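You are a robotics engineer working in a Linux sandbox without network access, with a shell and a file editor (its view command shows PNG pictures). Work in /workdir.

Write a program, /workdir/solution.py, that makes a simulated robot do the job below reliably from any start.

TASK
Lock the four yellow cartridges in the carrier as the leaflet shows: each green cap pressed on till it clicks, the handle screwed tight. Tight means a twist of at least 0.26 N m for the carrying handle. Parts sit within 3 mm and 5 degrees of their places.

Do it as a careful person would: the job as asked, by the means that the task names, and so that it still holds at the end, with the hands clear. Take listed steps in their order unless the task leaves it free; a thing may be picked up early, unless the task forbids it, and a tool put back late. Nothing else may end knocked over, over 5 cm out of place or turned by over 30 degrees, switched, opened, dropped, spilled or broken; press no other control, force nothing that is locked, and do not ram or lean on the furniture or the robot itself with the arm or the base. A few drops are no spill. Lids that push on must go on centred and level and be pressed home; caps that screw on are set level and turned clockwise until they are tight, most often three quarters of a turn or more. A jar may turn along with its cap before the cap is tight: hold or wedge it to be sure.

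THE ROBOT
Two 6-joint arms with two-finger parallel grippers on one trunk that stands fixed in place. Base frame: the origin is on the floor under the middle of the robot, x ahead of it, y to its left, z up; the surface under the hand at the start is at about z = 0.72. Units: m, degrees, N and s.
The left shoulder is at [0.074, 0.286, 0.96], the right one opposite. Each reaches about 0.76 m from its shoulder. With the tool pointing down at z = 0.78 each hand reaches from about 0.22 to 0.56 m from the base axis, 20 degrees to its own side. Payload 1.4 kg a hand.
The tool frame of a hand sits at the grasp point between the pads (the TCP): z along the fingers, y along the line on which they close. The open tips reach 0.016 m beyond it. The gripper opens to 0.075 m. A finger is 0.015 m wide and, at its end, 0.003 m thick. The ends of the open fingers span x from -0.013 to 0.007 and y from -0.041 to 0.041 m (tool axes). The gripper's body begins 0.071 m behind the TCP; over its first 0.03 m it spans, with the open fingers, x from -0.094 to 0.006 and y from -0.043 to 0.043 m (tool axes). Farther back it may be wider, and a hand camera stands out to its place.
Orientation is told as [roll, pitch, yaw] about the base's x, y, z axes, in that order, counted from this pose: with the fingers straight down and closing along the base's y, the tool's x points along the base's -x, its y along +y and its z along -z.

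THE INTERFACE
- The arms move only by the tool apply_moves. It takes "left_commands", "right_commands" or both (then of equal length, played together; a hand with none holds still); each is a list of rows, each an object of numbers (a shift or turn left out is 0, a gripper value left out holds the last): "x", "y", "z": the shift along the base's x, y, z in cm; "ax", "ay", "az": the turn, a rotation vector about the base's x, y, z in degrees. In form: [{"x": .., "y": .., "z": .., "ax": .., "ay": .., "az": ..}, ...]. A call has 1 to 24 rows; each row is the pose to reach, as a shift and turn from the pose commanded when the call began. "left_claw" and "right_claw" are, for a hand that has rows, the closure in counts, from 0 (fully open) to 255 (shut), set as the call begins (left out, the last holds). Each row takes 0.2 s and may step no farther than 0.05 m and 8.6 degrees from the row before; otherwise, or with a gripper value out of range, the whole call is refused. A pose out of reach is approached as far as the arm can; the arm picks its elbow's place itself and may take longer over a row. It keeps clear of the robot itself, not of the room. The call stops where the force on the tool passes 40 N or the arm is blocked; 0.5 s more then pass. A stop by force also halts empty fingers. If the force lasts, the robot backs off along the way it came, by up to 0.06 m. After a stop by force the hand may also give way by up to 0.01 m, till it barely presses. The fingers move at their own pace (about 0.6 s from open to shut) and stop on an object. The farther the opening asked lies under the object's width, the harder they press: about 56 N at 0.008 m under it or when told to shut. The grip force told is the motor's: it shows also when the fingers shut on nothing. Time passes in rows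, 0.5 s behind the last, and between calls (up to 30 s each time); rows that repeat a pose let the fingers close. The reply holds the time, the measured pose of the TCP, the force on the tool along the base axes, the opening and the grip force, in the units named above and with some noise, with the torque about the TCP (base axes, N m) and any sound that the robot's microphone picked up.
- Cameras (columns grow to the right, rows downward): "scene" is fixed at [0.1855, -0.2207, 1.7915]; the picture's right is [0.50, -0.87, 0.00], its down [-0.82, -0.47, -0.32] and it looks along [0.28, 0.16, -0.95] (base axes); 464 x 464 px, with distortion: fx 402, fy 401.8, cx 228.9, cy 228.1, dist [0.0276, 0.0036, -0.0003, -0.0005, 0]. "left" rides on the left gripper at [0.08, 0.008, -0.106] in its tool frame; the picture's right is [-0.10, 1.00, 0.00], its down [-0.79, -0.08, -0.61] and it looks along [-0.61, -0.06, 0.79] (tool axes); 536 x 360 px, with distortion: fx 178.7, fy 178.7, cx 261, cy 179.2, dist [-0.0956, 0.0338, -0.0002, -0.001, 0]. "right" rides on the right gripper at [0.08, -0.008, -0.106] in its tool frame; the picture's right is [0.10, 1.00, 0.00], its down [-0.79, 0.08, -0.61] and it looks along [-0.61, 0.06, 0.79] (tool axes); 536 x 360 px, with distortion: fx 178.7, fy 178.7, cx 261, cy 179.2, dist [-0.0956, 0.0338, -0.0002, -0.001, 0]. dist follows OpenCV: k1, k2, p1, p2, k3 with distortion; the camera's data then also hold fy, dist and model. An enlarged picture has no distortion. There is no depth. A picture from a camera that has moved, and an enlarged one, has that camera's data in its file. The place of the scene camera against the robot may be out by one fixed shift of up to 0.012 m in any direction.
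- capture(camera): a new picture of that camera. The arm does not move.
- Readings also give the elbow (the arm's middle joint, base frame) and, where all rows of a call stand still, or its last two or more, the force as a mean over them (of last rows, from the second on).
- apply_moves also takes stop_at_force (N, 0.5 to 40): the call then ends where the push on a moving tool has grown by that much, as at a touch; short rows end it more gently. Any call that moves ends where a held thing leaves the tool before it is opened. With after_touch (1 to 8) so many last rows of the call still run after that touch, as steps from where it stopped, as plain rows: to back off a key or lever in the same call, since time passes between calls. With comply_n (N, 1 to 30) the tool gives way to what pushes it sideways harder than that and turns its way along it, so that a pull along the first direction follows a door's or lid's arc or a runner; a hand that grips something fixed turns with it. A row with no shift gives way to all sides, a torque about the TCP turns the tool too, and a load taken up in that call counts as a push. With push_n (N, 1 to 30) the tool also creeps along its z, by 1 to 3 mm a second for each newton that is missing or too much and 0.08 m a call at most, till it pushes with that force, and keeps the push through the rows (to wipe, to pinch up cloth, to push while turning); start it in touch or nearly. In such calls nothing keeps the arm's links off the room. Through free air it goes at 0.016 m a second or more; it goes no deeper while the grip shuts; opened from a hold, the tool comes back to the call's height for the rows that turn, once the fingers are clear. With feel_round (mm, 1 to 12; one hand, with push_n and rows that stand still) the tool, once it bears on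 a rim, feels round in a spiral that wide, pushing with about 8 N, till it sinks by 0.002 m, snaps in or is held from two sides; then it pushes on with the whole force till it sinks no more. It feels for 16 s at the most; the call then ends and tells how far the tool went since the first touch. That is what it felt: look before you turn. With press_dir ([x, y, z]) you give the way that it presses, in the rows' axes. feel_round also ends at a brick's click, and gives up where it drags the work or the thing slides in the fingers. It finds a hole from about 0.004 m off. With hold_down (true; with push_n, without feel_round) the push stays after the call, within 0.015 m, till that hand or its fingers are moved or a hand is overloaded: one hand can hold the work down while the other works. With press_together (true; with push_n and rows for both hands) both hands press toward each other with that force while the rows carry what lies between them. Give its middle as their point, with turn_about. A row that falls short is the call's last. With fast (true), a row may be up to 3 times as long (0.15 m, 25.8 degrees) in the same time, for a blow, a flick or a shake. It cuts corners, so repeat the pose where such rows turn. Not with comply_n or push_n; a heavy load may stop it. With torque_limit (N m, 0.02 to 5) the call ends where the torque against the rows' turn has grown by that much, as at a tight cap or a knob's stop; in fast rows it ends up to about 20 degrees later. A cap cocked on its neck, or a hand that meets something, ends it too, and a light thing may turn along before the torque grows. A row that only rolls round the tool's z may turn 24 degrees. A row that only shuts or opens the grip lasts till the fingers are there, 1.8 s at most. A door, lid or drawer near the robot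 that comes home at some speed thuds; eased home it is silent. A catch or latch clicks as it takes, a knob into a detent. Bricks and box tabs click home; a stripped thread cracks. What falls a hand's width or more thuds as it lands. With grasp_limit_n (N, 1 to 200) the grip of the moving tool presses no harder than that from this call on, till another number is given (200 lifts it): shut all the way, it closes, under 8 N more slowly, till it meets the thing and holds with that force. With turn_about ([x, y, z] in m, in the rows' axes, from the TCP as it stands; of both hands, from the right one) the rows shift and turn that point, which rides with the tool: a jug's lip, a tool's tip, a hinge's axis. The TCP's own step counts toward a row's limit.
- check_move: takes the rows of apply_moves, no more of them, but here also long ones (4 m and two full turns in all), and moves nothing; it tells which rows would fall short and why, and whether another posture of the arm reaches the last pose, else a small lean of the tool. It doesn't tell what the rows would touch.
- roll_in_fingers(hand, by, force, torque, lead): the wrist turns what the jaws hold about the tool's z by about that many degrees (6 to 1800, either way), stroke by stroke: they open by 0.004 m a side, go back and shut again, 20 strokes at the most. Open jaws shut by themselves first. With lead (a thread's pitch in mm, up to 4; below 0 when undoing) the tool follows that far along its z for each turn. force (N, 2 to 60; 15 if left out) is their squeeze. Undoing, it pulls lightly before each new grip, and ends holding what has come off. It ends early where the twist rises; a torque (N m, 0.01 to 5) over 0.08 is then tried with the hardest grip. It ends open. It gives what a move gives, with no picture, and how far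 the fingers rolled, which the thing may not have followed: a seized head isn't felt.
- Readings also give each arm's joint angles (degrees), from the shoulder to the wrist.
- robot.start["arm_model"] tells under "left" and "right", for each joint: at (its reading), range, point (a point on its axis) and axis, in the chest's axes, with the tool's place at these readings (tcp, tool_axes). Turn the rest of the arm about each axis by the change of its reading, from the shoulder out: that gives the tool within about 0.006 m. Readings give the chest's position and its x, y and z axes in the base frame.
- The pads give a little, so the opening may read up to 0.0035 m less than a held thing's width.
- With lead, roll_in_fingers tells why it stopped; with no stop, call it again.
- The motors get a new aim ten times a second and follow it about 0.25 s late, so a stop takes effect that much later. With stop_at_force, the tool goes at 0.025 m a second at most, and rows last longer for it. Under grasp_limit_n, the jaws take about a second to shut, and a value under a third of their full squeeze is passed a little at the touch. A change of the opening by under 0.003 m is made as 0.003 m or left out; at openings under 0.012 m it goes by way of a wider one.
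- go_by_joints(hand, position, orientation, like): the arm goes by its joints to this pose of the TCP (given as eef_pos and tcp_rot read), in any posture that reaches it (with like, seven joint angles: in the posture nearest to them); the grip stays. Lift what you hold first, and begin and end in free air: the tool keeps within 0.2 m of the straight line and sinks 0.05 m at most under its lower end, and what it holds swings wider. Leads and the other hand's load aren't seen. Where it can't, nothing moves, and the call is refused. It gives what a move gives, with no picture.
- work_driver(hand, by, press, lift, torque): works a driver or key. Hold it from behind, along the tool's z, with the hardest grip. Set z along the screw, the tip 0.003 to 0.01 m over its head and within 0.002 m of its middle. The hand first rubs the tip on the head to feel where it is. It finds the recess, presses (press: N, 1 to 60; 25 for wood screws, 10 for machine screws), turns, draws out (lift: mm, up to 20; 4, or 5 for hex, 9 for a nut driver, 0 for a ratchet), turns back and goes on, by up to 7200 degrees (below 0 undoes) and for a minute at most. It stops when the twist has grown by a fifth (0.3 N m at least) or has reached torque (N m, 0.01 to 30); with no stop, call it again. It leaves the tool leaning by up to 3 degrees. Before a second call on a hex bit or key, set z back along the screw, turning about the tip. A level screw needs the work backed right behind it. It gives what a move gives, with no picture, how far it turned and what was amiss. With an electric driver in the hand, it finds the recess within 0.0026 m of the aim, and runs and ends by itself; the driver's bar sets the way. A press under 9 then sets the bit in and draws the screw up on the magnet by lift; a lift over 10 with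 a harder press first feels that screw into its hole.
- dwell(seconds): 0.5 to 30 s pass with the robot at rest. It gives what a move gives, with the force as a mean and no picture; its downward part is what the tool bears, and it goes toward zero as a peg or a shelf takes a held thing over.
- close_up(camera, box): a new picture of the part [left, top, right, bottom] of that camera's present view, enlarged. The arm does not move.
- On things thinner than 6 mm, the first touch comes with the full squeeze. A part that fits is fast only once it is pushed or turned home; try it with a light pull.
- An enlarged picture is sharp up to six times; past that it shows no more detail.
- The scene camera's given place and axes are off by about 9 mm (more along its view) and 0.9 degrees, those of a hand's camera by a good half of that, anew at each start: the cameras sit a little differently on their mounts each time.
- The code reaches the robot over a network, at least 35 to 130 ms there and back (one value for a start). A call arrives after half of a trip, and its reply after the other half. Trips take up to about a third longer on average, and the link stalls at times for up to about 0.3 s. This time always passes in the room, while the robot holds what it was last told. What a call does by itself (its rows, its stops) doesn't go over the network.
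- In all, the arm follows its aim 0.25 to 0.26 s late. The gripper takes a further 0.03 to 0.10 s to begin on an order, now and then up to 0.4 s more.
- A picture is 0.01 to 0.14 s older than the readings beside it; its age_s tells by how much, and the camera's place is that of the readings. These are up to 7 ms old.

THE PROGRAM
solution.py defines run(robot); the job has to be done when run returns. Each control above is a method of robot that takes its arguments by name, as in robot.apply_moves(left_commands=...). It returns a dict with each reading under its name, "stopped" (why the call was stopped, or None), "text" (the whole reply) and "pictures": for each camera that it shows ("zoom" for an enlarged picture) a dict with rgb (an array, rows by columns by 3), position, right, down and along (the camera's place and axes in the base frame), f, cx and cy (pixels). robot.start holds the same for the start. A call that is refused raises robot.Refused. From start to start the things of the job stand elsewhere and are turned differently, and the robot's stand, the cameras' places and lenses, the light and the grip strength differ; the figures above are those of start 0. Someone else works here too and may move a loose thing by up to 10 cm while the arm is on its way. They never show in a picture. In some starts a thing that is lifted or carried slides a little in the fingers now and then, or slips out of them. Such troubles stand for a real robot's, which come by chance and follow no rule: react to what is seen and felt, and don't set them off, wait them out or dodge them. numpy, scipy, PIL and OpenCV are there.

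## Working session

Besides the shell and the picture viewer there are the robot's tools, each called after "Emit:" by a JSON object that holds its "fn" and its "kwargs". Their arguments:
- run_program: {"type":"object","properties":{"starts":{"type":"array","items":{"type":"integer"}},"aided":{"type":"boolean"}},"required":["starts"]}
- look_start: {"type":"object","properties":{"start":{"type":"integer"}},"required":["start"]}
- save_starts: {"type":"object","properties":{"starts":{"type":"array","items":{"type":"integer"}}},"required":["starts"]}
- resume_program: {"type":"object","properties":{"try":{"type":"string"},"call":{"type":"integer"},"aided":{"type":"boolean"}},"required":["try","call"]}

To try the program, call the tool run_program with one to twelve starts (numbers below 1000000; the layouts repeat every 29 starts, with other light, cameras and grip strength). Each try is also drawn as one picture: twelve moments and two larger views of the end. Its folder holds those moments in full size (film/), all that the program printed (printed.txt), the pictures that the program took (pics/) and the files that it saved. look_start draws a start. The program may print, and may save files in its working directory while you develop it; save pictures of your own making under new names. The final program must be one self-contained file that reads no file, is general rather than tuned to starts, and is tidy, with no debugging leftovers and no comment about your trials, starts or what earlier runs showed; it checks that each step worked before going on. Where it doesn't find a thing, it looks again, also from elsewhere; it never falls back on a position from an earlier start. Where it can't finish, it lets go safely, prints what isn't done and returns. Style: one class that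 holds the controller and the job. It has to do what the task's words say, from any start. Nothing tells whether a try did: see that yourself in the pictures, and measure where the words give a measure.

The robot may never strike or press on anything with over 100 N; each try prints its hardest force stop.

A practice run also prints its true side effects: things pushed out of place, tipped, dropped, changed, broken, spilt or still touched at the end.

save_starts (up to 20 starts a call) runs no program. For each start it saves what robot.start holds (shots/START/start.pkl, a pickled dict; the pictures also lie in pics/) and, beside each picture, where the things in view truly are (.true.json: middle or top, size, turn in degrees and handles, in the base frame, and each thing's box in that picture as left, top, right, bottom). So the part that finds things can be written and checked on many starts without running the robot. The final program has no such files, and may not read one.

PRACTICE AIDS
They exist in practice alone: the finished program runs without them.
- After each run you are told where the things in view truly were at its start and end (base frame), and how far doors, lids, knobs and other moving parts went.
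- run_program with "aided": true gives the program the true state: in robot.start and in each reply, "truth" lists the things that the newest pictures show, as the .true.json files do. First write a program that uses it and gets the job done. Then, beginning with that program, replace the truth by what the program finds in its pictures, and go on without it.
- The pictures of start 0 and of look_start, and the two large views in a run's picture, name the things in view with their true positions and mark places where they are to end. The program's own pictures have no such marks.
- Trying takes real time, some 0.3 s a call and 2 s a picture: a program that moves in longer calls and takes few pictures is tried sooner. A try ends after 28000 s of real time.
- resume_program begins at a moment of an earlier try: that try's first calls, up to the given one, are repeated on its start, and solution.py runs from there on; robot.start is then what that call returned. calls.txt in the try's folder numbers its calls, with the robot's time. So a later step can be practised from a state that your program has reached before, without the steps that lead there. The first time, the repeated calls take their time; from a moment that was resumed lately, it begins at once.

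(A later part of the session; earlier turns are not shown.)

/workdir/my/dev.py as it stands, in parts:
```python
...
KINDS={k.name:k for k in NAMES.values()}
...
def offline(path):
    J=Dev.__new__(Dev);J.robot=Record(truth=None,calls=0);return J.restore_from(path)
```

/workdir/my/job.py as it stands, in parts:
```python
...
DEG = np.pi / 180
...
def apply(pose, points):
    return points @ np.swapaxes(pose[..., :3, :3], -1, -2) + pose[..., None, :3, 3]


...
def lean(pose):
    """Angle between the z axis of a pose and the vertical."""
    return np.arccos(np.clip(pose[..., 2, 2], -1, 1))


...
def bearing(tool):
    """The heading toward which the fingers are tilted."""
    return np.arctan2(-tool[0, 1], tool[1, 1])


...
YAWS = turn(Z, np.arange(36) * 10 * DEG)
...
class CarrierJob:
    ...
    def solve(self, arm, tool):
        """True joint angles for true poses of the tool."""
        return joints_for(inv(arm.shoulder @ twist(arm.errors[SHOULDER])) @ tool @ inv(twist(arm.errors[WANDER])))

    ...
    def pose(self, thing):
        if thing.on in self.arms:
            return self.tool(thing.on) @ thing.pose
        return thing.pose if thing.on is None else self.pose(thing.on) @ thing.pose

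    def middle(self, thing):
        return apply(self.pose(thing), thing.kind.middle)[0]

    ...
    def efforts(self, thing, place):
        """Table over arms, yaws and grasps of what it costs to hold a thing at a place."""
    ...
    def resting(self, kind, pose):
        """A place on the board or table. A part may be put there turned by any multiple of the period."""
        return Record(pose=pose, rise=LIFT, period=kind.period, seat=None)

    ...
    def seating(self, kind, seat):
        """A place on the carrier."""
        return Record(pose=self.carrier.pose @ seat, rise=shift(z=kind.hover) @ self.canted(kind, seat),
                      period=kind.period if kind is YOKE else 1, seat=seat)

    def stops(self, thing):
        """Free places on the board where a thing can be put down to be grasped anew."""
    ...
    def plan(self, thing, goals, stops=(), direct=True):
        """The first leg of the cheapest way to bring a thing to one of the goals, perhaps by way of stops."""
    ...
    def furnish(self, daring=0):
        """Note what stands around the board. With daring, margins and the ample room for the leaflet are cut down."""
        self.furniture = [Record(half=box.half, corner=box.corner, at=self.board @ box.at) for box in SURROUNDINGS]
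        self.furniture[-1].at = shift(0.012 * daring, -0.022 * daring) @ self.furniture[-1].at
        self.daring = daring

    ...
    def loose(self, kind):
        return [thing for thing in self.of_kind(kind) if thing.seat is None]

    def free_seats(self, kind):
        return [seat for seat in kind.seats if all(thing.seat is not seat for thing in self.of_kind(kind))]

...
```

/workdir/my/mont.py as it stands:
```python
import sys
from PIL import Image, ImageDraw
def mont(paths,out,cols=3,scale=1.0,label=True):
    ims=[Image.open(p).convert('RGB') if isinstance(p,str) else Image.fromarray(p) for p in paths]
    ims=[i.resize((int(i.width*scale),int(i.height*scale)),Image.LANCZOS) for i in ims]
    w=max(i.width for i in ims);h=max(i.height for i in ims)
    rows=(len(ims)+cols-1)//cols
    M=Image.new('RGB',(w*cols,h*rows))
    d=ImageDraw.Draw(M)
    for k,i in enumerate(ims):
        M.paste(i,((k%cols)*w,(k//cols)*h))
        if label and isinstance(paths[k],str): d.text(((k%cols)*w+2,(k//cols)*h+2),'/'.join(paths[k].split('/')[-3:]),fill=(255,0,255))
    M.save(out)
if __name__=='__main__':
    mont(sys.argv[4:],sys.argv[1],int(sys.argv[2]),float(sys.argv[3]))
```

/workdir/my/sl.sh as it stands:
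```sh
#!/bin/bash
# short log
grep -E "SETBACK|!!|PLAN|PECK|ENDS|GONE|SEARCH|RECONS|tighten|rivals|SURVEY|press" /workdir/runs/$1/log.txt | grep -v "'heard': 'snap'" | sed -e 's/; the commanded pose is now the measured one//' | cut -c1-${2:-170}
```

Emit:
{"fn": "run_program", "kwargs": {"starts": [44,29,30,32,33,35], "aided": true}}

```text
start 44: the program ran to its end; ended at 1026 s after 723 calls; force stops 0; side effects: none; picture: runs/038_start44/film.png
truly, at the start (base frame, m): yellow gas cartridge middle [0.578, 0.16, 0.83], turned -23.0 degrees; yellow gas cartridge middle [0.617, 0.277, 0.83], turned -10.0 degrees; yellow gas cartridge middle [0.38, 0.174, 0.83], turned 19.0 degrees; yellow gas cartridge middle [0.458, 0.278, 0.83], turned -153.0 degrees; yoke plate middle [0.535, -0.315, 0.76], turned -90.0 degrees; carrying handle middle [0.346, -0.176, 0.748], turned 90.0 degrees; green stem cap middle [0.41, -0.2, 0.744], turned 81.0 degrees; green stem cap middle [0.62, -0.068, 0.744], turned 4.0 degrees; green stem cap middle [0.492, 0.149, 0.744], turned -145.0 degrees; green stem cap middle [0.697, 0.068, 0.729], turned 99.0 degrees; carrier base middle [0.505, 0.02, 0.843], turned -90.0 degrees; cartridge board middle [0.485, 0.02, 0.733], turned -90.0 degrees
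truly, at the end (base frame, m): yellow gas cartridge middle [0.545, 0.058, 0.838], turned -97.0 degrees; yellow gas cartridge middle [0.465, -0.02, 0.838], turned -4.0 degrees; yellow gas cartridge middle [0.545, -0.022, 0.838], turned 48.0 degrees; yellow gas cartridge middle [0.466, 0.059, 0.838], turned -178.0 degrees; yoke plate middle [0.505, 0.019, 0.928], turned -92.0 degrees; carrying handle middle [0.505, 0.019, 0.965], turned 113.0 degrees; green stem cap middle [0.465, -0.02, 0.933], turned 102.0 degrees; green stem cap middle [0.466, 0.059, 0.933], turned 1.0 degrees; green stem cap middle [0.545, 0.058, 0.933], turned -151.0 degrees; green stem cap middle [0.545, -0.022, 0.933], turned -137.0 degrees
Done: all parts fitted, handle tight.

start 29: the program ran to its end; ended at 795 s after 532 calls; force stops 0; side effects: none; picture: runs/038_start29/film.png
truly, at the start (base frame, m): yellow gas cartridge middle [0.726, 0.217, 0.754], turned 90.0 degrees; yellow gas cartridge middle [0.54, 0.343, 0.83], turned -17.0 degrees; yellow gas cartridge middle [0.323, 0.152, 0.83], turned 93.0 degrees; yellow gas cartridge middle [0.392, 0.368, 0.83], turned -105.0 degrees; yoke plate middle [0.485, -0.365, 0.76], turned -90.0 degrees; carrying handle middle [0.538, -0.238, 0.748], turned -92.0 degrees; green stem cap middle [0.468, -0.229, 0.744], turned 24.0 degrees; green stem cap middle [0.593, -0.318, 0.744], turned -9.0 degrees; green stem cap middle [0.441, -0.147, 0.744], turned 76.0 degrees; green stem cap middle [0.332, -0.22, 0.744], turned -143.0 degrees; carrier base middle [0.455, -0.03, 0.843], turned -90.0 degrees; cartridge board middle [0.435, -0.03, 0.733], turned -90.0 degrees
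truly, at the end (base frame, m): yellow gas cartridge middle [0.415, -0.068, 0.838], turned 82.0 degrees; yellow gas cartridge middle [0.418, 0.012, 0.838], turned -55.0 degrees; yellow gas cartridge middle [0.495, -0.07, 0.838], turned 122.0 degrees; yellow gas cartridge middle [0.497, 0.011, 0.838], turned 149.0 degrees; yoke plate middle [0.456, -0.03, 0.928], turned -91.0 degrees; carrying handle middle [0.457, -0.029, 0.965], turned 43.0 degrees; green stem cap middle [0.415, -0.068, 0.933], turned 48.0 degrees; green stem cap middle [0.418, 0.012, 0.933], turned 23.0 degrees; green stem cap middle [0.497, 0.011, 0.933], turned 5.0 degrees; green stem cap middle [0.495, -0.07, 0.933], turned -147.0 degrees
Done: all parts fitted, handle tight.

start 30: the program ran to its end; ended at 820 s after 535 calls; force stops 0; side effects: none; picture: runs/038_start30/film.png
truly, at the start (base frame, m): yellow gas cartridge middle [0.68, 0.094, 0.753], turned 90.0 degrees; yellow gas cartridge middle [0.501, 0.267, 0.83], turned 170.0 degrees; yellow gas cartridge middle [0.31, 0.242, 0.83], turned 38.0 degrees; yellow gas cartridge middle [0.363, 0.381, 0.83], turned 31.0 degrees; yoke plate middle [0.435, -0.365, 0.76], turned -90.0 degrees; carrying handle middle [0.287, -0.256, 0.748], turned 90.0 degrees; green stem cap middle [0.432, -0.253, 0.744], turned 86.0 degrees; green stem cap middle [0.261, -0.126, 0.744], turned 140.0 degrees; green stem cap middle [0.373, 0.091, 0.744], turned -106.0 degrees; green stem cap middle [0.226, -0.277, 0.744], turned 87.0 degrees; carrier base middle [0.405, -0.03, 0.843], turned -90.0 degrees; cartridge board middle [0.385, -0.03, 0.733], turned -90.0 degrees
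truly, at the end (base frame, m): yellow gas cartridge middle [0.366, -0.07, 0.838], turned 152.0 degrees; yellow gas cartridge middle [0.365, 0.01, 0.838], turned 145.0 degrees; yellow gas cartridge middle [0.446, -0.071, 0.838], turned 32.0 degrees; yellow gas cartridge middle [0.446, 0.009, 0.838], turned -88.0 degrees; yoke plate middle [0.405, -0.03, 0.928], turned -90.0 degrees; carrying handle middle [0.405, -0.03, 0.965], turned 125.0 degrees; green stem cap middle [0.366, -0.07, 0.933], turned 113.0 degrees; green stem cap middle [0.365, 0.01, 0.933], turned 162.0 degrees; green stem cap middle [0.446, 0.009, 0.933], turned -43.0 degrees; green stem cap middle [0.446, -0.071, 0.933], turned 27.0 degrees; carrier base middle [0.405, -0.03, 0.843], turned -90.0 degrees; cartridge board middle [0.385, -0.03, 0.733], turned -90.0 degrees
Done: all parts fitted, handle tight.

start 32: the program ran to its end; ended at 956 s after 653 calls; force stops 0; side effects: none; picture: runs/038_start32/film.png
truly, at the start (base frame, m): yellow gas cartridge middle [0.481, 0.422, 0.83], turned -8.0 degrees; yellow gas cartridge middle [0.468, 0.114, 0.768], turned 74.0 degrees; yellow gas cartridge middle [0.225, 0.193, 0.83], turned 166.0 degrees; yellow gas cartridge middle [0.326, 0.439, 0.83], turned -110.0 degrees; yoke plate middle [0.385, -0.315, 0.76], turned -90.0 degrees; carrying handle middle [0.226, -0.124, 0.748], turned -31.0 degrees; green stem cap middle [0.408, -0.101, 0.744], turned 99.0 degrees; green stem cap middle [0.482, -0.193, 0.744], turned -154.0 degrees; green stem cap middle [0.469, -0.032, 0.744], turned -167.0 degrees; green stem cap middle [0.221, -0.008, 0.744], turned 3.0 degrees; carrier base middle [0.355, 0.02, 0.843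], turned -90.0 degrees; cartridge board middle [0.335, 0.02, 0.733], turned -90.0 degrees; carrier leaflet middle [0.66, -0.196, 0.853], turned -87.0 degrees
truly, at the end (base frame, m): yellow gas cartridge middle [0.395, 0.06, 0.838], turned -132.0 degrees; yellow gas cartridge middle [0.315, 0.059, 0.838], turned 85.0 degrees; yellow gas cartridge middle [0.315, -0.02, 0.838], turned 122.0 degrees; yellow gas cartridge middle [0.395, -0.02, 0.838], turned 174.0 degrees; yoke plate middle [0.355, 0.02, 0.928], turned -89.0 degrees; carrying handle middle [0.355, 0.02, 0.965], turned -179.0 degrees; green stem cap middle [0.395, -0.02, 0.933], turned 46.0 degrees; green stem cap middle [0.315, -0.02, 0.933], turned 176.0 degrees; green stem cap middle [0.395, 0.06, 0.933], turned -167.0 degrees; green stem cap middle [0.315, 0.059, 0.933], turned -31.0 degrees; carrier base middle [0.355, 0.02, 0.843], turned -90.0 degrees; cartridge board middle [0.335, 0.02, 0.733], turned -90.0 degrees
Setback: the cartridge slipped out of the fingers
Done: all parts fitted, handle tight.

start 33: the program ran to its end; ended at 827 s after 600 calls; force stops 0; side effects: none; picture: runs/038_start33/film.png
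truly, at the start (base frame, m): yellow gas cartridge middle [0.739, 0.259, 0.753], turned 93.0 degrees; yellow gas cartridge middle [0.734, 0.135, 0.753], turned 92.0 degrees; yellow gas cartridge middle [0.436, 0.161, 0.83], turned 179.0 degrees; yellow gas cartridge middle [0.306, 0.188, 0.83], turned -156.0 degrees; yoke plate middle [0.485, -0.315, 0.76], turned -90.0 degrees; carrying handle middle [0.298, -0.168, 0.748], turned 161.0 degrees; green stem cap middle [0.593, -0.25, 0.744], turned 30.0 degrees; green stem cap middle [0.278, -0.113, 0.744], turned 177.0 degrees; green stem cap middle [0.362, -0.115, 0.744], turned 39.0 degrees; green stem cap middle [0.507, -0.193, 0.744], turned 179.0 degrees; carrier base middle [0.455, 0.02, 0.843], turned -90.0 degrees; cartridge board middle [0.435, 0.02, 0.733], turned -90.0 degrees; carrier leaflet middle [0.76, -0.183, 0.853], turned -84.0 degrees
truly, at the end (base frame, m): yellow gas cartridge middle [0.415, 0.059, 0.838], turned 145.0 degrees; yellow gas cartridge middle [0.415, -0.021, 0.838], turned 149.0 degrees; yellow gas cartridge middle [0.495, -0.02, 0.838], turned -138.0 degrees; yellow gas cartridge middle [0.496, 0.059, 0.838], turned 174.0 degrees; yoke plate middle [0.456, 0.019, 0.928], turned -90.0 degrees; carrying handle middle [0.455, 0.02, 0.965], turned 114.0 degrees; green stem cap middle [0.496, 0.059, 0.933], turned 52.0 degrees; green stem cap middle [0.415, -0.021, 0.933], turned 163.0 degrees; green stem cap middle [0.415, 0.059, 0.933], turned 70.0 degrees; green stem cap middle [0.495, -0.02, 0.933], turned -159.0 degrees
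Done: all parts fitted, handle tight.

start 35: the program crashed; ended at 365 s after 257 calls; force stops 0; side effects: none; picture: runs/038_start35/film.png
truly, at the start (base frame, m): yellow gas cartridge middle [0.523, 0.207, 0.83], turned 46.0 degrees; yellow gas cartridge middle [0.686, 0.34, 0.753], turned -93.0 degrees; yellow gas cartridge middle [0.315, 0.14, 0.83], turned -12.0 degrees; yellow gas cartridge middle [0.433, 0.376, 0.83], turned 125.0 degrees; yoke plate middle [0.435, -0.365, 0.76], turned -90.0 degrees; carrying handle middle [0.43, 0.104, 0.748], turned -139.0 degrees; green stem cap middle [0.527, -0.03, 0.744], turned 179.0 degrees; green stem cap middle [0.524, -0.144, 0.744], turned 129.0 degrees; green stem cap middle [0.266, 0.007, 0.744], turned -11.0 degrees; green stem cap middle [0.322, -0.143, 0.744], turned -174.0 degrees; carrier base middle [0.405, -0.03, 0.843], turned -90.0 degrees; cartridge board middle [0.385, -0.03, 0.733], turned -90.0 degrees
truly, at the end (base frame, m): yellow gas cartridge middle [0.366, 0.009, 0.838], turned 79.0 degrees; yellow gas cartridge middle [0.686, 0.34, 0.753], turned -93.0 degrees; yellow gas cartridge middle [0.445, -0.071, 0.838], turned 21.0 degrees; yellow gas cartridge middle [0.445, 0.01, 0.839], turned 15.0 degrees; yoke plate middle [0.435, -0.365, 0.76], turned -90.0 degrees; carrying handle middle [0.399, 0.248, 0.748], turned -120.0 degrees; green stem cap middle [0.527, -0.03, 0.744], turned 179.0 degrees; green stem cap middle [0.524, -0.144, 0.744], turned 129.0 degrees; green stem cap middle [0.266, 0.007, 0.744], turned -11.0 degrees; green stem cap middle [0.322, -0.143, 0.744], turned -174.0 degrees; carrier base middle [0.405, -0.03, 0.843], turned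 -90.0 degrees; cartridge board middle [0.385, -0.03, 0.733], turned -90.0 degrees
Setback: the cartridge slipped out of the fingers
Setback: no cartridge can be seen and grasped
Setback: no cartridge can be seen and grasped
Setback: no cartridge can be seen and grasped
Setback: no cartridge can be seen and grasped
Setback: no cartridge can be seen and grasped
Setback: no cartridge can be seen and grasped
Setback: no cartridge can be seen and grasped
Setback: no cartridge can be seen and grasped
Traceback (most recent call last):
  File "/workdir/my/job.py", line 1895, in attempt
    step()
    ~~~~^^
  File "/workdir/my/job.py", line 1873, in work
    self.fit(kind, seats)
    ~~~~~~~~^^^^^^^^^^^^^
  File "/workdir/my/job.py", line 1753, in fit
    arm, seat, spin = self.fetch(kind, seats)
                      ~~~~~~~~~~^^^^^^^^^^^^^
  File "/workdir/my/job.py", line 1738, in fetch
    plan = self.choose(kind, goals)
  File "/workdir/my/job.py", line 1730, in choose
    raise RuntimeError(f"no {kind.name} can be seen and grasped")
RuntimeError: no cartridge can be seen and grasped

During handling of the above exception, another exception occurred:

Traceback (most recent call last):
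  File "solution.py", line 5, in run
    try: J.run()
         ~~~~~^^
  File "/workdir/my/job.py", line 1913, in run
    if not (self.attempt(self.work) or any(self.attempt(self.recover, self.work) for _ in range(MOST_SETBACKS))):
                                       ~~~^^^^^^^^^^^^^^^^^^^^^^^^^^^^^^^^^^^^^^^^^^^^^^^^^^^^^^^^^^^^^^^^^^^^^
  File "/workdir/my/job.py", line 1913, in <genexpr>
    if not (self.attempt(self.work) or any(self.attempt(self.recover, self.work) for _ in range(MOST_SETBACKS))):
                                           ~~~~~~~~~~~~^^^^^^^^^^^^^^^^^^^^^^^^^
  File "/workdir/my/job.py", line 1898, in attempt
    self.note("setback")
    ~~~~~~~~~^^^^^^^^^^^
  File "/workdir/my/dev.py", line 83, in note
    if s.nset>s.most: raise SystemError('too many setbacks')
                      ^^^^^^^^^^^^^^^^^^^^^^^^^^^^^^^^^^^^^^
SystemError: too many setbacks
```

```bash
cd /workdir/my; ./sl.sh 038_start35 200 | head -70
```

```text
  #26 t42 rivals cartridge ['m0.83 f4990 ax[-1.   0.2]', 'm0.85 f4986 ax[ 1.  -0.2]']
  #26 t42 rivals handle ['m0.86 f1041 ax[-0.6  0.7]', 'm0.59 f755 ax[1.  0.2]', 'm0.54 f748 ax[-0.3 -0.9]']
SURVEY []
#26 t42 PLAN handle at[429.9  96.  747.3] left cost 8.5 w32 tilt 80 -> stop[421.1 227.8 753.2] lean 103
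  #57 t85 ENDS votes -0.68 axis[-1.   0.1] err[-27.    1.6  -0.7] true[281.  370.  -77.5] tilt 90.1/90 yaw -93.0
  #60 t88 ENDS votes 1.17 axis[ 1. -0.] err[ 2.   1.6 -0.7] true[281.  370.  -77.5] tilt 90.2/90 yaw -93.0
#60 t88 PLAN cartridge at[524.1 198.5 816.6] left cost 0.3 w65 tilt 40 -> seat[444.6   1.8 742.5] lean 0
   !! #74 {'stopped': 'stopped in row 6 (left hand): the held thing left the tool'}
#74 t103 SETBACK the cartridge slipped out of the fingers
#75 t103 PLAN cartridge at[434.1 368.6 816.2] left cost 0.3 w65 tilt 40 -> seat[444.8   2.3 742.4] lean 0
   #101 t138 press at[-1.  -1.5  1.9] lean[0.3 0.1] F[-0.4  0.5  1.6]
   #102 t142 press at[-1.  -1.1  1.8] lean[ 0.3 -0.1] F[-8.8  5.   0.6]
#107 t146 PLAN cartridge at[315.5 132.7 816.7] right cost 0.5 w65 tilt 50 -> seat[445.1 -77.9 742.4] lean 0
  #125 t171 RECONSIDERED cartridge 0.69->0.93 err[-0.7  1.4 -0. ] true[ 45.  -48.   56.5] tilt 5.6/6 yaw 22.0
   #138 t190 press at[0.4 0.2 2. ] lean[-0.4  0.5] F[-1.1 -0.2  0.3]
   #139 t194 press at[ 1.3 -0.8  2.1] lean[-0.5  0.5] F[5.8 0.  2.5]
#144 t197 PLAN cartridge at[524.4 198.8 816.7] left cost 0.2 w65 tilt 30 -> seat[365.3   1.9 742.5] lean 0
   #175 t242 press at[-1.4  0.8  1.3] lean[ 0.1 -0.2] F[-1.8  2.8  1.8]
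   #176 t246 press at[ 0.7 -0.2  1. ] lean[-0.1  0. ] F[-2.4  3.5  1.2]
  #184 t260 ENDS votes 1.88 axis[ 1.  -0.1] err[ 1.4 -1.1 -0.8] true[281.  370.  -77.5] tilt 90.1/90 yaw -93.0
  #187 t265 ENDS votes 2.61 axis[ 1.  -0.1] err[ 1.3 -1.2 -0.7] true[281.  370.  -77.5] tilt 90.1/90 yaw -93.0
#187 t265 SETBACK no cartridge can be seen and grasped
  #188 t265 rivals cartridge ['m0.89 f1907 ax[ 1. -0.]', 'm0.81 f1967 ax[-1.  0.]']
  #191 t269 ENDS votes -0.70 axis[-1.   0.1] err[-28.3   0.3  -0.1] true[281.  370.  -77.5] tilt 90.0/90 yaw -93.0
  #194 t274 ENDS votes 1.38 axis[ 1.  -0.1] err[ 0.7 -1.9 -0. ] true[281.  370.  -77.5] tilt 90.1/90 yaw -93.0
  #197 t280 ENDS votes 2.10 axis[ 1.  -0.1] err[ 0.6 -1.3 -0. ] true[281.  370.  -77.5] tilt 90.2/90 yaw -93.0
#197 t280 SETBACK no cartridge can be seen and grasped
  #198 t280 rivals cartridge ['m0.89 f1882 ax[ 1. -0.]', 'm0.81 f1934 ax[-1.  0.]']
  #201 t283 ENDS votes -0.70 axis[-1.   0.1] err[-28.3   0.8  -0.1] true[281.  370.  -77.5] tilt 90.0/90 yaw -93.0
  #204 t288 ENDS votes 1.40 axis[ 1.  -0.1] err[ 0.8 -0.8 -0. ] true[281.  370.  -77.5] tilt 90.2/90 yaw -93.0
  #207 t294 ENDS votes 2.10 axis[ 1.  -0.1] err[ 1.1 -1.  -0. ] true[281.  370.  -77.5] tilt 90.2/90 yaw -93.0
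#207 t294 SETBACK no cartridge can be seen and grasped
  #208 t294 rivals cartridge ['m0.89 f1878 ax[ 1. -0.]', 'm0.81 f1941 ax[-1.  0.]']
  #211 t297 ENDS votes -0.71 axis[-1.   0.1] err[-27.9  -0.6  -0.1] true[281.  370.  -77.5] tilt 90.0/90 yaw -93.0
  #214 t303 ENDS votes 1.42 axis[ 1.  -0.1] err[ 1.3 -2.2 -0.1] true[281.  370.  -77.5] tilt 90.2/90 yaw -93.0
  #217 t308 ENDS votes 2.12 axis[ 1.  -0.1] err[ 1.3 -2.1 -0.1] true[281.  370.  -77.5] tilt 90.2/90 yaw -93.0
#217 t308 SETBACK no cartridge can be seen and grasped
  #218 t308 rivals cartridge ['m0.89 f1877 ax[ 1. -0.]', 'm0.81 f1941 ax[-1.  0.]']
  #221 t312 ENDS votes -0.70 axis[-1.   0.1] err[-27.6  -0.6  -0.1] true[281.  370.  -77.5] tilt 90.0/90 yaw -93.0
  #224 t317 ENDS votes 1.42 axis[ 1.  -0.1] err[ 1.6 -2.2 -0. ] true[281.  370.  -77.5] tilt 90.2/90 yaw -93.0
  #227 t322 ENDS votes 2.13 axis[ 1.  -0.1] err[ 1.5 -2.   0. ] true[281.  370.  -77.5] tilt 90.2/90 yaw -93.0
#227 t322 SETBACK no cartridge can be seen and grasped
  #228 t322 rivals cartridge ['m0.89 f1885 ax[ 1. -0.]', 'm0.81 f1938 ax[-1.  0.]']
  #231 t325 ENDS votes -0.71 axis[-1.   0.1] err[-27.4  -0.4  -0.1] true[281.  370.  -77.5] tilt 90.1/90 yaw -93.0
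  #234 t331 ENDS votes 1.42 axis[ 1.  -0.1] err[ 1.6 -1.9 -0. ] true[281.  370.  -77.5] tilt 90.2/90 yaw -93.0
  #237 t336 ENDS votes 2.10 axis[ 1.  -0.1] err[ 1.5 -1.6  0.1] true[281.  370.  -77.5] tilt 90.2/90 yaw -93.0
#237 t336 SETBACK no cartridge can be seen and grasped
  #238 t336 rivals cartridge ['m0.88 f1850 ax[ 1. -0.]', 'm0.81 f1908 ax[-1.  0.]']
  #241 t340 ENDS votes -0.71 axis[-1.   0.1] err[-28.    0.6  -0.1] true[281.  370.  -77.5] tilt 90.0/90 yaw -93.0
  #244 t345 ENDS votes 1.39 axis[ 1.  -0.1] err[ 1.9  0.1 -0. ] true[281.  370.  -77.5] tilt 90.2/90 yaw -93.0
  #247 t351 ENDS votes 2.12 axis[ 1.  -0.1] err[1.6 0.2 0. ] true[281.  370.  -77.5] tilt 90.2/90 yaw -93.0
#247 t351 SETBACK no cartridge can be seen and grasped
  #248 t351 rivals cartridge ['m0.89 f1913 ax[ 1. -0.]', 'm0.81 f1976 ax[-1.  0.]']
  #251 t354 ENDS votes -0.71 axis[-1.   0.1] err[-27.3  -0.1  -0.1] true[281.  370.  -77.5] tilt 90.0/90 yaw -93.0
  #254 t359 ENDS votes 1.40 axis[ 1.  -0.1] err[ 1.8 -1.1 -0.1] true[281.  370.  -77.5] tilt 90.3/90 yaw -93.0
  #257 t365 ENDS votes 2.13 axis[ 1.  -0.1] err[ 1.7 -1.2 -0.1] true[281.  370.  -77.5] tilt 90.3/90 yaw -93.0
#257 t365 SETBACK no cartridge can be seen and grasped
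```

```bash
cd /workdir/my; for s in 44 32; do echo == $s; ./sl.sh 038_start$s 150 | grep -v "ENDS votes\|press at\[.*\] lean.*XXX" | grep -v " press " ; done
```

```text
== 44
  #26 t42 rivals handle ['m0.68 f1177 ax[ 1. -0.]', 'm0.40 f723 ax[-0.3 -0.9]', 'm0.48 f852 ax[-0.7  0.6]']
SURVEY []
#26 t42 PLAN cartridge at[365.3 168.4 816.4] right cost 0.6 w65 tilt 50 -> seat[529.3 -26.8 741.8] lean 0
#61 t96 PLAN cap at[604.2 -75.2 743.1] right cost 6.4 w23 tilt 35 -> stop[360. 160. 735.] lean 0
#88 t133 PLAN cartridge at[563.2 152.3 816.2] left cost 1.0 w65 tilt 50 -> seat[530.1  52.1 741.8] lean 0
#119 t179 PLAN cartridge at[443.  271.6 816.2] left cost 0.1 w65 tilt 30 -> seat[449.8  52.7 741.8] lean 0
  #150 t225 PECK aim[0. 0.] touched[ 2.5 -3.2] h23.0
#175 t262 PLAN cartridge at[602.7 270.7 816.1] left cost 1.6 w65 tilt 60 -> seat[450.  -27.5 742. ] lean 0
#207 t308 PLAN yoke plate at[ 519.9 -322.8  753.3] right cost 1.1 w30 tilt 40 -> seat[489.6  12.8 914.6] lean 0
  #233 t335 PECK aim[0. 0.] touched[2.  1.1] h35.7
#251 t354 PLAN cap at[361.2 162.4 743.6] left cost 1.9 w23 tilt 20 -> seat[449.5  53.  923.6] lean 0
#287 t394 PLAN cap at[ 395.1 -207.7  742.9] right cost 1.9 w23 tilt 20 -> seat[450.2 -27.1 923.7] lean 0
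#322 t430 PLAN cap at[477.2 142.1 743.1] left cost 2.6 w23 tilt 35 -> seat[530.6  52.6 923.7] lean 0
  #356 t465 PECK aim[0. 0.] touched[-0.  -3.6] h2.7
#371 t513 PLAN cap at[683.3  60.7 728.5] left cost 37.1 w23 tilt 132 -> stop[396.  406.9 747.4] lean 95
#400 t571 PLAN cap at[397.3 399.8 746.7] left cost 4.4 w23 tilt 55 -> seat[531.8 -27.3 923.8] lean 0
#432 t607 PLAN handle at[ 332.5 -183.2  746.1] right cost 2.8 w32 tilt 80 -> seat[492.1  11.9 945.7] lean 0
  #457 t635 PECK aim[0. 0.] touched[1.8 0.5] h5.0
  #464 t644 PECK aim[0. 0.] touched[0.2 1.4] h5.3
  #473 t655 PECK aim[ 0.  -0.2] touched[1.1 0.3] h4.9
  #480 t666 PECK aim[-0.2 -0.2] touched[-1.9 -1.7] h5.8
  #488 t675 PECK aim[-0.2 -0.2] touched[ 0.1 -0.5] h5.4
  #497 t685 PECK aim[-0.8  0.2] touched[-2.   0.6] h6.0
  #505 t696 PECK aim[-0.5  0.2] touched[1.1 0.3] h4.9
  #512 t706 PECK aim[-0.8  0.2] touched[-0.   1.2] h5.6
  #521 t717 PECK aim[-0.8  0. ] touched[-1. -0.] h5.5
  #529 t728 PECK aim[ 0.8 -1.2] touched[ 0.2 -2.3] h6.1
  #539 t738 PECK aim[-0.2  0.2] touched[-0.1  0.4] h4.1
  #547 t748 PECK aim[-0.5 -1. ] touched[-0.6  0.3] h4.6
  #556 t758 PECK aim[ 0.8 -1. ] touched[ 1.3 -1.2] h5.6
  #564 t768 PECK aim[-0.5 -1.2] touched[-1.6 -1.3] h5.2
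  #571 t778 PECK aim[-0.2 -1.2] touched[-0.3 -1.7] h5.3
   !! #715 {'stopped': 'stopped in row 3 (left hand): the torque grew by the amount asked'}
   !! #717 {'stopped': 'stopped in row 10 (left hand): the torque grew by the amount asked'}
  #717 t1019 tighten w57.7 T-0.22 F[0.5, 0.9, -0.4] stopped in row 10 (left hand): the torque grew by the amount err[-0.1  0.3 -0.5] true[  0.    0.  
== 32
  #26 t45 rivals cartridge ['m0.77 f6924 ax[-0.9  0.3]', 'm0.87 f7055 ax[ 0.9 -0.3]']
  #26 t45 rivals handle ['m0.77 f1878 ax[-0.5 -0.8]', 'm0.46 f1462 ax[ 1. -0.]', 'm0.48 f1360 ax[-0.5  0.8]']
SURVEY []
#26 t45 PLAN handle at[ 222.8 -128.1  747.8] right cost 8.5 w32 tilt 100 -> stop[ 421.1 -167.8  753.2] lean 103
#68 t106 PLAN cartridge at[324.2 437.9 816.3] left cost 0.1 w65 tilt 20 -> seat[392.  -22.1 742.4] lean 0
#99 t151 PLAN cartridge at[478.1 419.8 816.4] left cost 0.3 w65 tilt 40 -> seat[392.2  57.5 742.3] lean 0
#137 t205 PLAN cartridge at[222.  190.6 816.6] right cost 0.1 w65 tilt 40 -> seat[312.8 -22.6 742.5] lean 0
#178 t278 PLAN cartridge at[453.5 115.6 767.1] left cost 8.6 w65 tilt 90 -> stop[266.4 197.5 768. ] lean 90
   !! #189 {'stopped': 'stopped in row 6 (left hand): the held thing left the tool'}
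#189 t298 SETBACK the cartridge slipped out of the fingers
  #190 t298 rivals cartridge ['m0.84 f5680 ax[-0.9  0.5]', 'm0.86 f5255 ax[ 0.9 -0.5]']
#201 t319 PLAN cartridge at[449.8 114.5 767.6] left cost 10.7 w65 tilt 100 -> stop[266.4 197.5 768. ] lean 90
#226 t350 PLAN cartridge at[335.5 240.6 768.1] left cost 3.3 w65 tilt 70 -> seat[312.9  56.6 742.4] lean 0
#258 t398 PLAN yoke plate at[ 381.9 -318.1  754. ] right cost 1.0 w30 tilt 30 -> seat[352.4  17.3 915.1] lean 0
#302 t447 PLAN cap at[ 479.5 -196.4  743.6] right cost 1.9 w23 tilt 15 -> seat[312.1 -23.2 924.1] lean 0
#334 t486 PLAN cap at[219.1 -11.1 743.4] right cost 2.3 w23 tilt 25 -> seat[312.7  57.1 924. ] lean 0
#366 t525 PLAN cap at[ 405.5 -104.2  743.7] right cost 2.7 w23 tilt 35 -> seat[392.6 -23.6 924.2] lean 0
#397 t562 PLAN cap at[466.9 -35.4 743.5] left cost 6.3 w23 tilt 20 -> seat[392.3  58.2 924.1] lean 0
  #425 t596 PECK aim[0. 0.] touched[-0.6 -1.5] h0.9
  #437 t612 PECK aim[0.2 1. ] touched[ 0.3 -0.4] h1.1
  #450 t627 PECK aim[-0.8  1.2] touched[-0.6  3. ] h0.4
  #460 t640 PECK aim[1.5 1. ] touched[1.4 0.6] h0.1
  #478 t659 PECK aim[-1.2  0.5] touched[ 0.3 -0.1] h0.8
  #486 t672 PECK aim[-2.   0.5] touched[-2.7  0.6] h1.2
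#502 t689 PLAN handle at[ 401.7 -182.   747.4] right cost 8.6 w58 tilt 60 -> seat[353.5  18.3 946.1] lean 0
   !! #645 {'stopped': 'stopped in row 5 (left hand): the torque grew by the amount asked'}
   !! #647 {'stopped': 'stopped in row 12 (left hand): the torque grew by the amount asked'}
  #647 t949 tighten w20.5 T0.01 F[0.4, 0.7, -0.1] stopped in row 12 (left hand): the torque grew by the amount err[-0.2  0.1 -0.4] true[  0.    0.  20
```

```bash
cd /workdir/my; export OMP_NUM_THREADS=1; cat > t_why2.py <<'E'
from dev import *
J=offline(sys.argv[1]);kind=KINDS[sys.argv[2]]
if J.lost:
    for t in list(J.lost): J.lost.remove(t);J.things.append(t);t.zone=[]
t=J.loose(kind)[0];print(J.middle(t)*1000,t.pose[:3,2].round(2),'board',J.board[:3,3]*1000)
goals=[J.seating(kind,s) for s in J.free_seats(kind)]
for d in (0,3):
    J.furnish(d);E=J.efforts(t,J.resting(kind,t.pose))+kind.costs
    print('take',E.min((1,2)),np.isfinite(E).sum((1,2)))
    for i in np.argsort(E,None)[:12]:
        a,y,g=np.unravel_index(i,E.shape)
        if np.isfinite(E[a,y,g]):
            tool=t.pose@YAWS[y]@kind.grasps[g];print('   ',a,round(E[a,y,g],1),'h',round(kind.grasps[g][2,3]*1000),'tilt',round(180-lean(kind.grasps[g])/DEG),'down',round(180-lean(tool)/DEG),'bear',round(bearing(tool)/DEG),J.solve(J.arms[a],tool)/DEG)
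    S=J.stops(t);print(len(S),sorted({tuple(np.round(apply(s.pose,kind.middle)[0,:2],2).tolist()) for s in S}))
    p=J.plan(t,goals,S);print('plan',p.cost)
E
python3 t_why2.py /workdir/runs/038_start35/end.pkl cartridge; grep -A60 "#397 t562 PLAN" ../runs/038_start32/log.txt | cut -c1-170 | head -70
```

```text
[675.4 330.2 753. ] [ 1.  -0.1 -0. ] board [384.1 -37.6 734.9]
take [ 2. inf] [65  0]
    0 2.0 h 85 tilt 130 down 40 bear -3 [  4.4  68.9 -32.5  15.5  -4.8   6. ]
    0 2.3 h 85 tilt 130 down 41 bear -3 [  1.5  68.1 -30.1  12.8   4.6  10.2]
    0 2.3 h 85 tilt 130 down 41 bear -3 [  7.2  70.6 -35.7  17.9 -14.1   1.9]
    0 2.5 h 100 tilt 130 down 40 bear -3 [  4.1  73.7 -42.4  20.6  -4.6   5.9]
    0 2.7 h 65 tilt 130 down 40 bear -3 [  4.6  63.6 -21.9  10.1  -4.9   6.2]
    0 2.7 h 100 tilt 130 down 41 bear -3 [  1.4  72.7 -39.5  17.6   4.7  10.1]
    0 3.0 h 65 tilt 130 down 41 bear -3 [  1.7  63.1 -19.9   7.6   4.5  10.3]
    0 3.0 h 65 tilt 130 down 41 bear -3 [  7.6  65.2 -24.6  12.3 -14.4   2.3]
    0 3.1 h 85 tilt 130 down 44 bear -4 [ -1.3  68.3 -28.5   9.7  13.9  14.7]
    0 3.1 h 100 tilt 130 down 41 bear -3 [  6.9  75.9 -46.5  23.3 -14.    1.7]
    0 3.2 h 85 tilt 130 down 44 bear -3 [  9.8  73.4 -39.8  19.9 -23.4  -2.2]
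    0 3.3 h 65 tilt 120 down 30 bear -3 [  4.2  73.5 -46.2  34.5  -3.6   6.6]
6 [(0.26, -0.4), (0.28, -0.24), (0.28, 0.14), (0.3, 0.36), (0.4, -0.2), (0.5, 0.36)]
plan inf
take [ 2. inf] [71  0]
    0 2.0 h 85 tilt 130 down 40 bear -3 [  4.4  68.9 -32.5  15.5  -4.8   6. ]
    0 2.3 h 85 tilt 130 down 41 bear -3 [  1.5  68.1 -30.1  12.8   4.6  10.2]
    0 2.3 h 85 tilt 130 down 41 bear -3 [  7.2  70.6 -35.7  17.9 -14.1   1.9]
    0 2.5 h 100 tilt 130 down 40 bear -3 [  4.1  73.7 -42.4  20.6  -4.6   5.9]
    0 2.7 h 65 tilt 130 down 40 bear -3 [  4.6  63.6 -21.9  10.1  -4.9   6.2]
    0 2.7 h 100 tilt 130 down 41 bear -3 [  1.4  72.7 -39.5  17.6   4.7  10.1]
    0 3.0 h 65 tilt 130 down 41 bear -3 [  1.7  63.1 -19.9   7.6   4.5  10.3]
    0 3.0 h 65 tilt 130 down 41 bear -3 [  7.6  65.2 -24.6  12.3 -14.4   2.3]
    0 3.1 h 85 tilt 130 down 44 bear -4 [ -1.3  68.3 -28.5   9.7  13.9  14.7]
    0 3.1 h 100 tilt 130 down 41 bear -3 [  6.9  75.9 -46.5  23.3 -14.    1.7]
    0 3.2 h 85 tilt 130 down 44 bear -3 [  9.8  73.4 -39.8  19.9 -23.4  -2.2]
    0 3.3 h 65 tilt 120 down 30 bear -3 [  4.2  73.5 -46.2  34.5  -3.6   6.6]
6 [(0.26, -0.4), (0.28, -0.24), (0.28, 0.14), (0.3, 0.36), (0.4, -0.2), (0.5, 0.36)]
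plan inf
#397 t562 PLAN cap at[466.9 -35.4 743.5] left cost 6.3 w23 tilt 20 -> seat[392.3  58.2 924.1] lean 0
  #402 t570 look cap m0.90 p0.97 err[ 0.5  0.2 -0.1] true[114. -52.   0.] tilt 0.0/0 yaw -167.0
  #402 t570 ENDS votes 1.00 axis[ 0. -0.] err[ 0.5  0.2 -0.1] true[114. -52.   0.] tilt 0.0/0 yaw -167.0
  #405 t572 look cap m0.90 p0.96 err[ 0.1  0.1 -0.1] true[114. -52.   0.] tilt 0.0/0 yaw -167.0
  #405 t572 ENDS votes 2.00 axis[ 0. -0.] err[ 0.1  0.1 -0.1] true[114. -52.   0.] tilt 0.0/0 yaw -167.0
  #407 t575 at grasp miss[ 0.6  0.  -1.2]
  #411 t578 look cap m1.00 p0.97 err[ 0.4  1.  -1.4] true[111. -52.  33.] tilt 1.1/1 yaw -166.0 hand[-3.8 -0.  21.7]
  #414 t582 look cap m0.86 p1.00 err[-0.2 -0.2 -0.7] true[ 37.  39. 213.] tilt 0.4/1 yaw -166.0 hand[-3.7  0.1 21.3]
   #420 t589 sink at[-0.   0.2  8.9] lean[-0.2  0.2] F[0.2 0.1 0.4]
   #421 t590 sink at[0.  0.3 3.5] lean[-0.3  0.2] F[-1.2 -0.4  2. ]
   #424 t592 sunk at[0.1 0.1 0.3] lean[0.1 0. ] F[ 4.6 -1.1  1.4]
   #425 t596 press at[-0.6 -1.5  0.9] lean[-0.2  0.6] F[ 8.7 -1.5  1.2]
  #425 t596 PECK aim[0. 0.] touched[-0.6 -1.5] h0.9
   #431 t603 sink at[-0.3  0.6 11.1] lean[-0.3  0. ] F[-0.2 -0.2  0.1]
   #432 t604 sink at[-0.3  0.6  5.9] lean[-0.4  0. ] F[-2.9  1.2 -0.7]
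   #436 t608 sunk at[ 0.4 -0.2  0.3] lean[-0.2  0.1] F[-3.2  1.3 -1.5]
   #437 t612 press at[-0.2 -2.   1.1] lean[0.1 0.3] F[-5.7  1.1 -1. ]
  #437 t612 PECK aim[0.2 1. ] touched[ 0.3 -0.4] h1.1
  #440 t613 look cap m0.97 p0.99 err[-0.7  0.4 -0.6] true[ 42.  40. 213.] tilt 0.2/1 yaw -166.0 hand[-3.4  0.1 20.9]
   #446 t620 sink at[0.1 0.6 9.2] lean[-0.3  0.2] F[ 1.1 -0.2  1.1]
   #447 t621 sink at[-0.7 -0.2  4.3] lean[-0.5  0.2] F[ 4.1 -0.7  1.4]
   #449 t622 sunk at[-0.   0.   3.1] lean[-0.5  0.2] F[-1.1  0.2  0.1]
   #450 t627 press at[-0.1  0.5  0.4] lean[-0.1  0.3] F[-6.   0.9 -0.3]
  #450 t627 PECK aim[-0.8  1.2] touched[-0.6  3. ] h0.4
   #455 t632 sink at[ 0.1 -0.1  9.7] lean[-0.4  0.3] F[-0.9  0.2  1.3]
   #456 t633 sink at[-0.3  0.3  3.5] lean[-0.3  0.3] F[-0.7  0.1  1.7]
   #459 t636 sunk at[-0.3 -0.1  0.5] lean[-0.1  0.2] F[-4.9  1.3 -0.5]
   #460 t640 press at[-0.2 -0.9  0.1] lean[-0.   0.2] F[-1.5 -0.2 -1. ]
  #460 t640 PECK aim[1.5 1. ] touched[1.4 0.6] h0.1
  #463 t642 look cap m0.48 p1.00 err[-1.4 -0.9 -2.5] true[ 42.  41. 210.] tilt 0.5/10 yaw -166.0 hand[-3.3  0.1 20.8]
   #469 t648 sink at[ 1.  -1.1 13.3] lean[-0.5  0.2] F[ 7.1 -1.5  1.5]
   #470 t649 sunk at[-1.7  3.6  9.6] lean[ 0.7 -1.5] F[-4.   0.4 -0.4]
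   #471 t650 sink at[ 1.1 -0.2  4.4] lean[-0.   0.2] F[ 2.9 -1.4  1.2]
   #477 t655 sunk at[ 0.6 -0.1  3. ] lean[-0.3  0.4] F[-6.   1.3 -2.2]
   #478 t659 press at[ 1.3 -1.3  0.8] lean[-0.4  0.2] F[ 2.2 -1.1  1.4]
  #478 t659 PECK aim[-1.2  0.5] touched[ 0.3 -0.1] h0.8
   #482 t664 sink at[ 1.3 -0.3 13.5] lean[-0.6  0.3] F[ 0.7 -1.1  0.9]
   #483 t665 sink at[ 1.  -0.4  9.5] lean[-0.5  0.3] F[ 0.8 -1.1  0.6]
   #484 t667 sink at[ 0.8 -0.5  6. ] lean[-0.6  0.3] F[ 0.6 -0.6  1.3]
   #485 t668 sink at[ 0.6 -0.2  2.2] lean[-0.5  0.3] F[0.4 0.3 0.7]
   #485 t668 sunk at[ 0.6 -0.2  2.2] lean[-0.5  0.3] F[0.4 0.3 0.7]
   #486 t672 press at[-0.2 -0.8  1.2] lean[-0.3 -0. ] F[-5.5  1.  -2.9]
  #486 t672 PECK aim[-2.   0.5] touched[-2.7  0.6] h1.2
  #489 t674 look cap m0.52 p1.00 err[-1.  -1.3 -2.2] true[ 38.  42. 212.] tilt 0.1/13 yaw -167.0 hand[-3.   0.1 20.7]
   #493 t678 sink at[ 0.5  0.5 10.2] lean[-0.3  0.2] F[ 0.5 -1.   0.6]
   #494 t680 sink at[ 1.3 -0.6  3.4] lean[-0.3  0.2] F[-0.5  0.7  0.8]
   #496 t681 sunk at[-0.3 -0.2  0.6] lean[ 0. -0.] F[ 1.1 -0.1  0.7]
   !! #497 {'heard': 'snap'}
   #497 t685 press at[ 0.3  2.2 -3. ] lean[-0.5 -1. ] F[ 0.5  0.5 -0.7]
  #502 t689 look cap m0.45 p0.99 err[-1.2  0.8 -0. ] true[ 40.  40. 189.] tilt 0.1/0 yaw -167.0
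#502 t689 SEATED cap err[-0.9  0.9 -0. ] true[ 40.  40. 189.] tilt 0.1/0 yaw -167.0
saved at0502 cpu 70
#502 t689 PLAN handle at[ 401.7 -182.   747.4] right cost 8.6 w58 tilt 60 -> seat[353.5  18.3 946.1] lean 0
  #507 t698 look handle m0.72 p0.91 err[ 0.7  0.7 -0.6] true[  49.  -199.   -11.5] tilt 102.6/103 yaw -60.0 BAD carrier 0.43/30/p0.86
  #512 t702 look handle m0.88 p0.91 err[ 0.3 -0.4 -0.5] true[  49.  -199.   -11.5] tilt 102.6/103 yaw -60.0
  #516 t706 at grasp miss[-0.4  0.  -0.6]
  #520 t710 look handle m0.52 p0.87 err[ 1.3 -0.4 -0.4] true[  47.  -199.    25.5] tilt 102.2/103 yaw -60.0 hand[-36.2   0.5  34. ]
  #524 t717 look handle m0.70 p0.81 err[-0.7  0.1 -3.5] true[ -1.    1.  234.5] tilt 1.3/1 yaw -164.0 hand[-35.7   0.5  34.3]
   #529 t723 sink at[0.5 0.3 4.9] lean[-0.3  0. ] F[ 0.3 -0.1  0.6]
   #530 t724 sink at[0.3 0.4 1.8] lean[-0.3 -0. ] F[-0.2  0.3  0.5]
   #531 t725 sink at[0.2 0.3 0.8] lean[-0.4 -0. ] F[ 3.6 -0.5  1.8]
```

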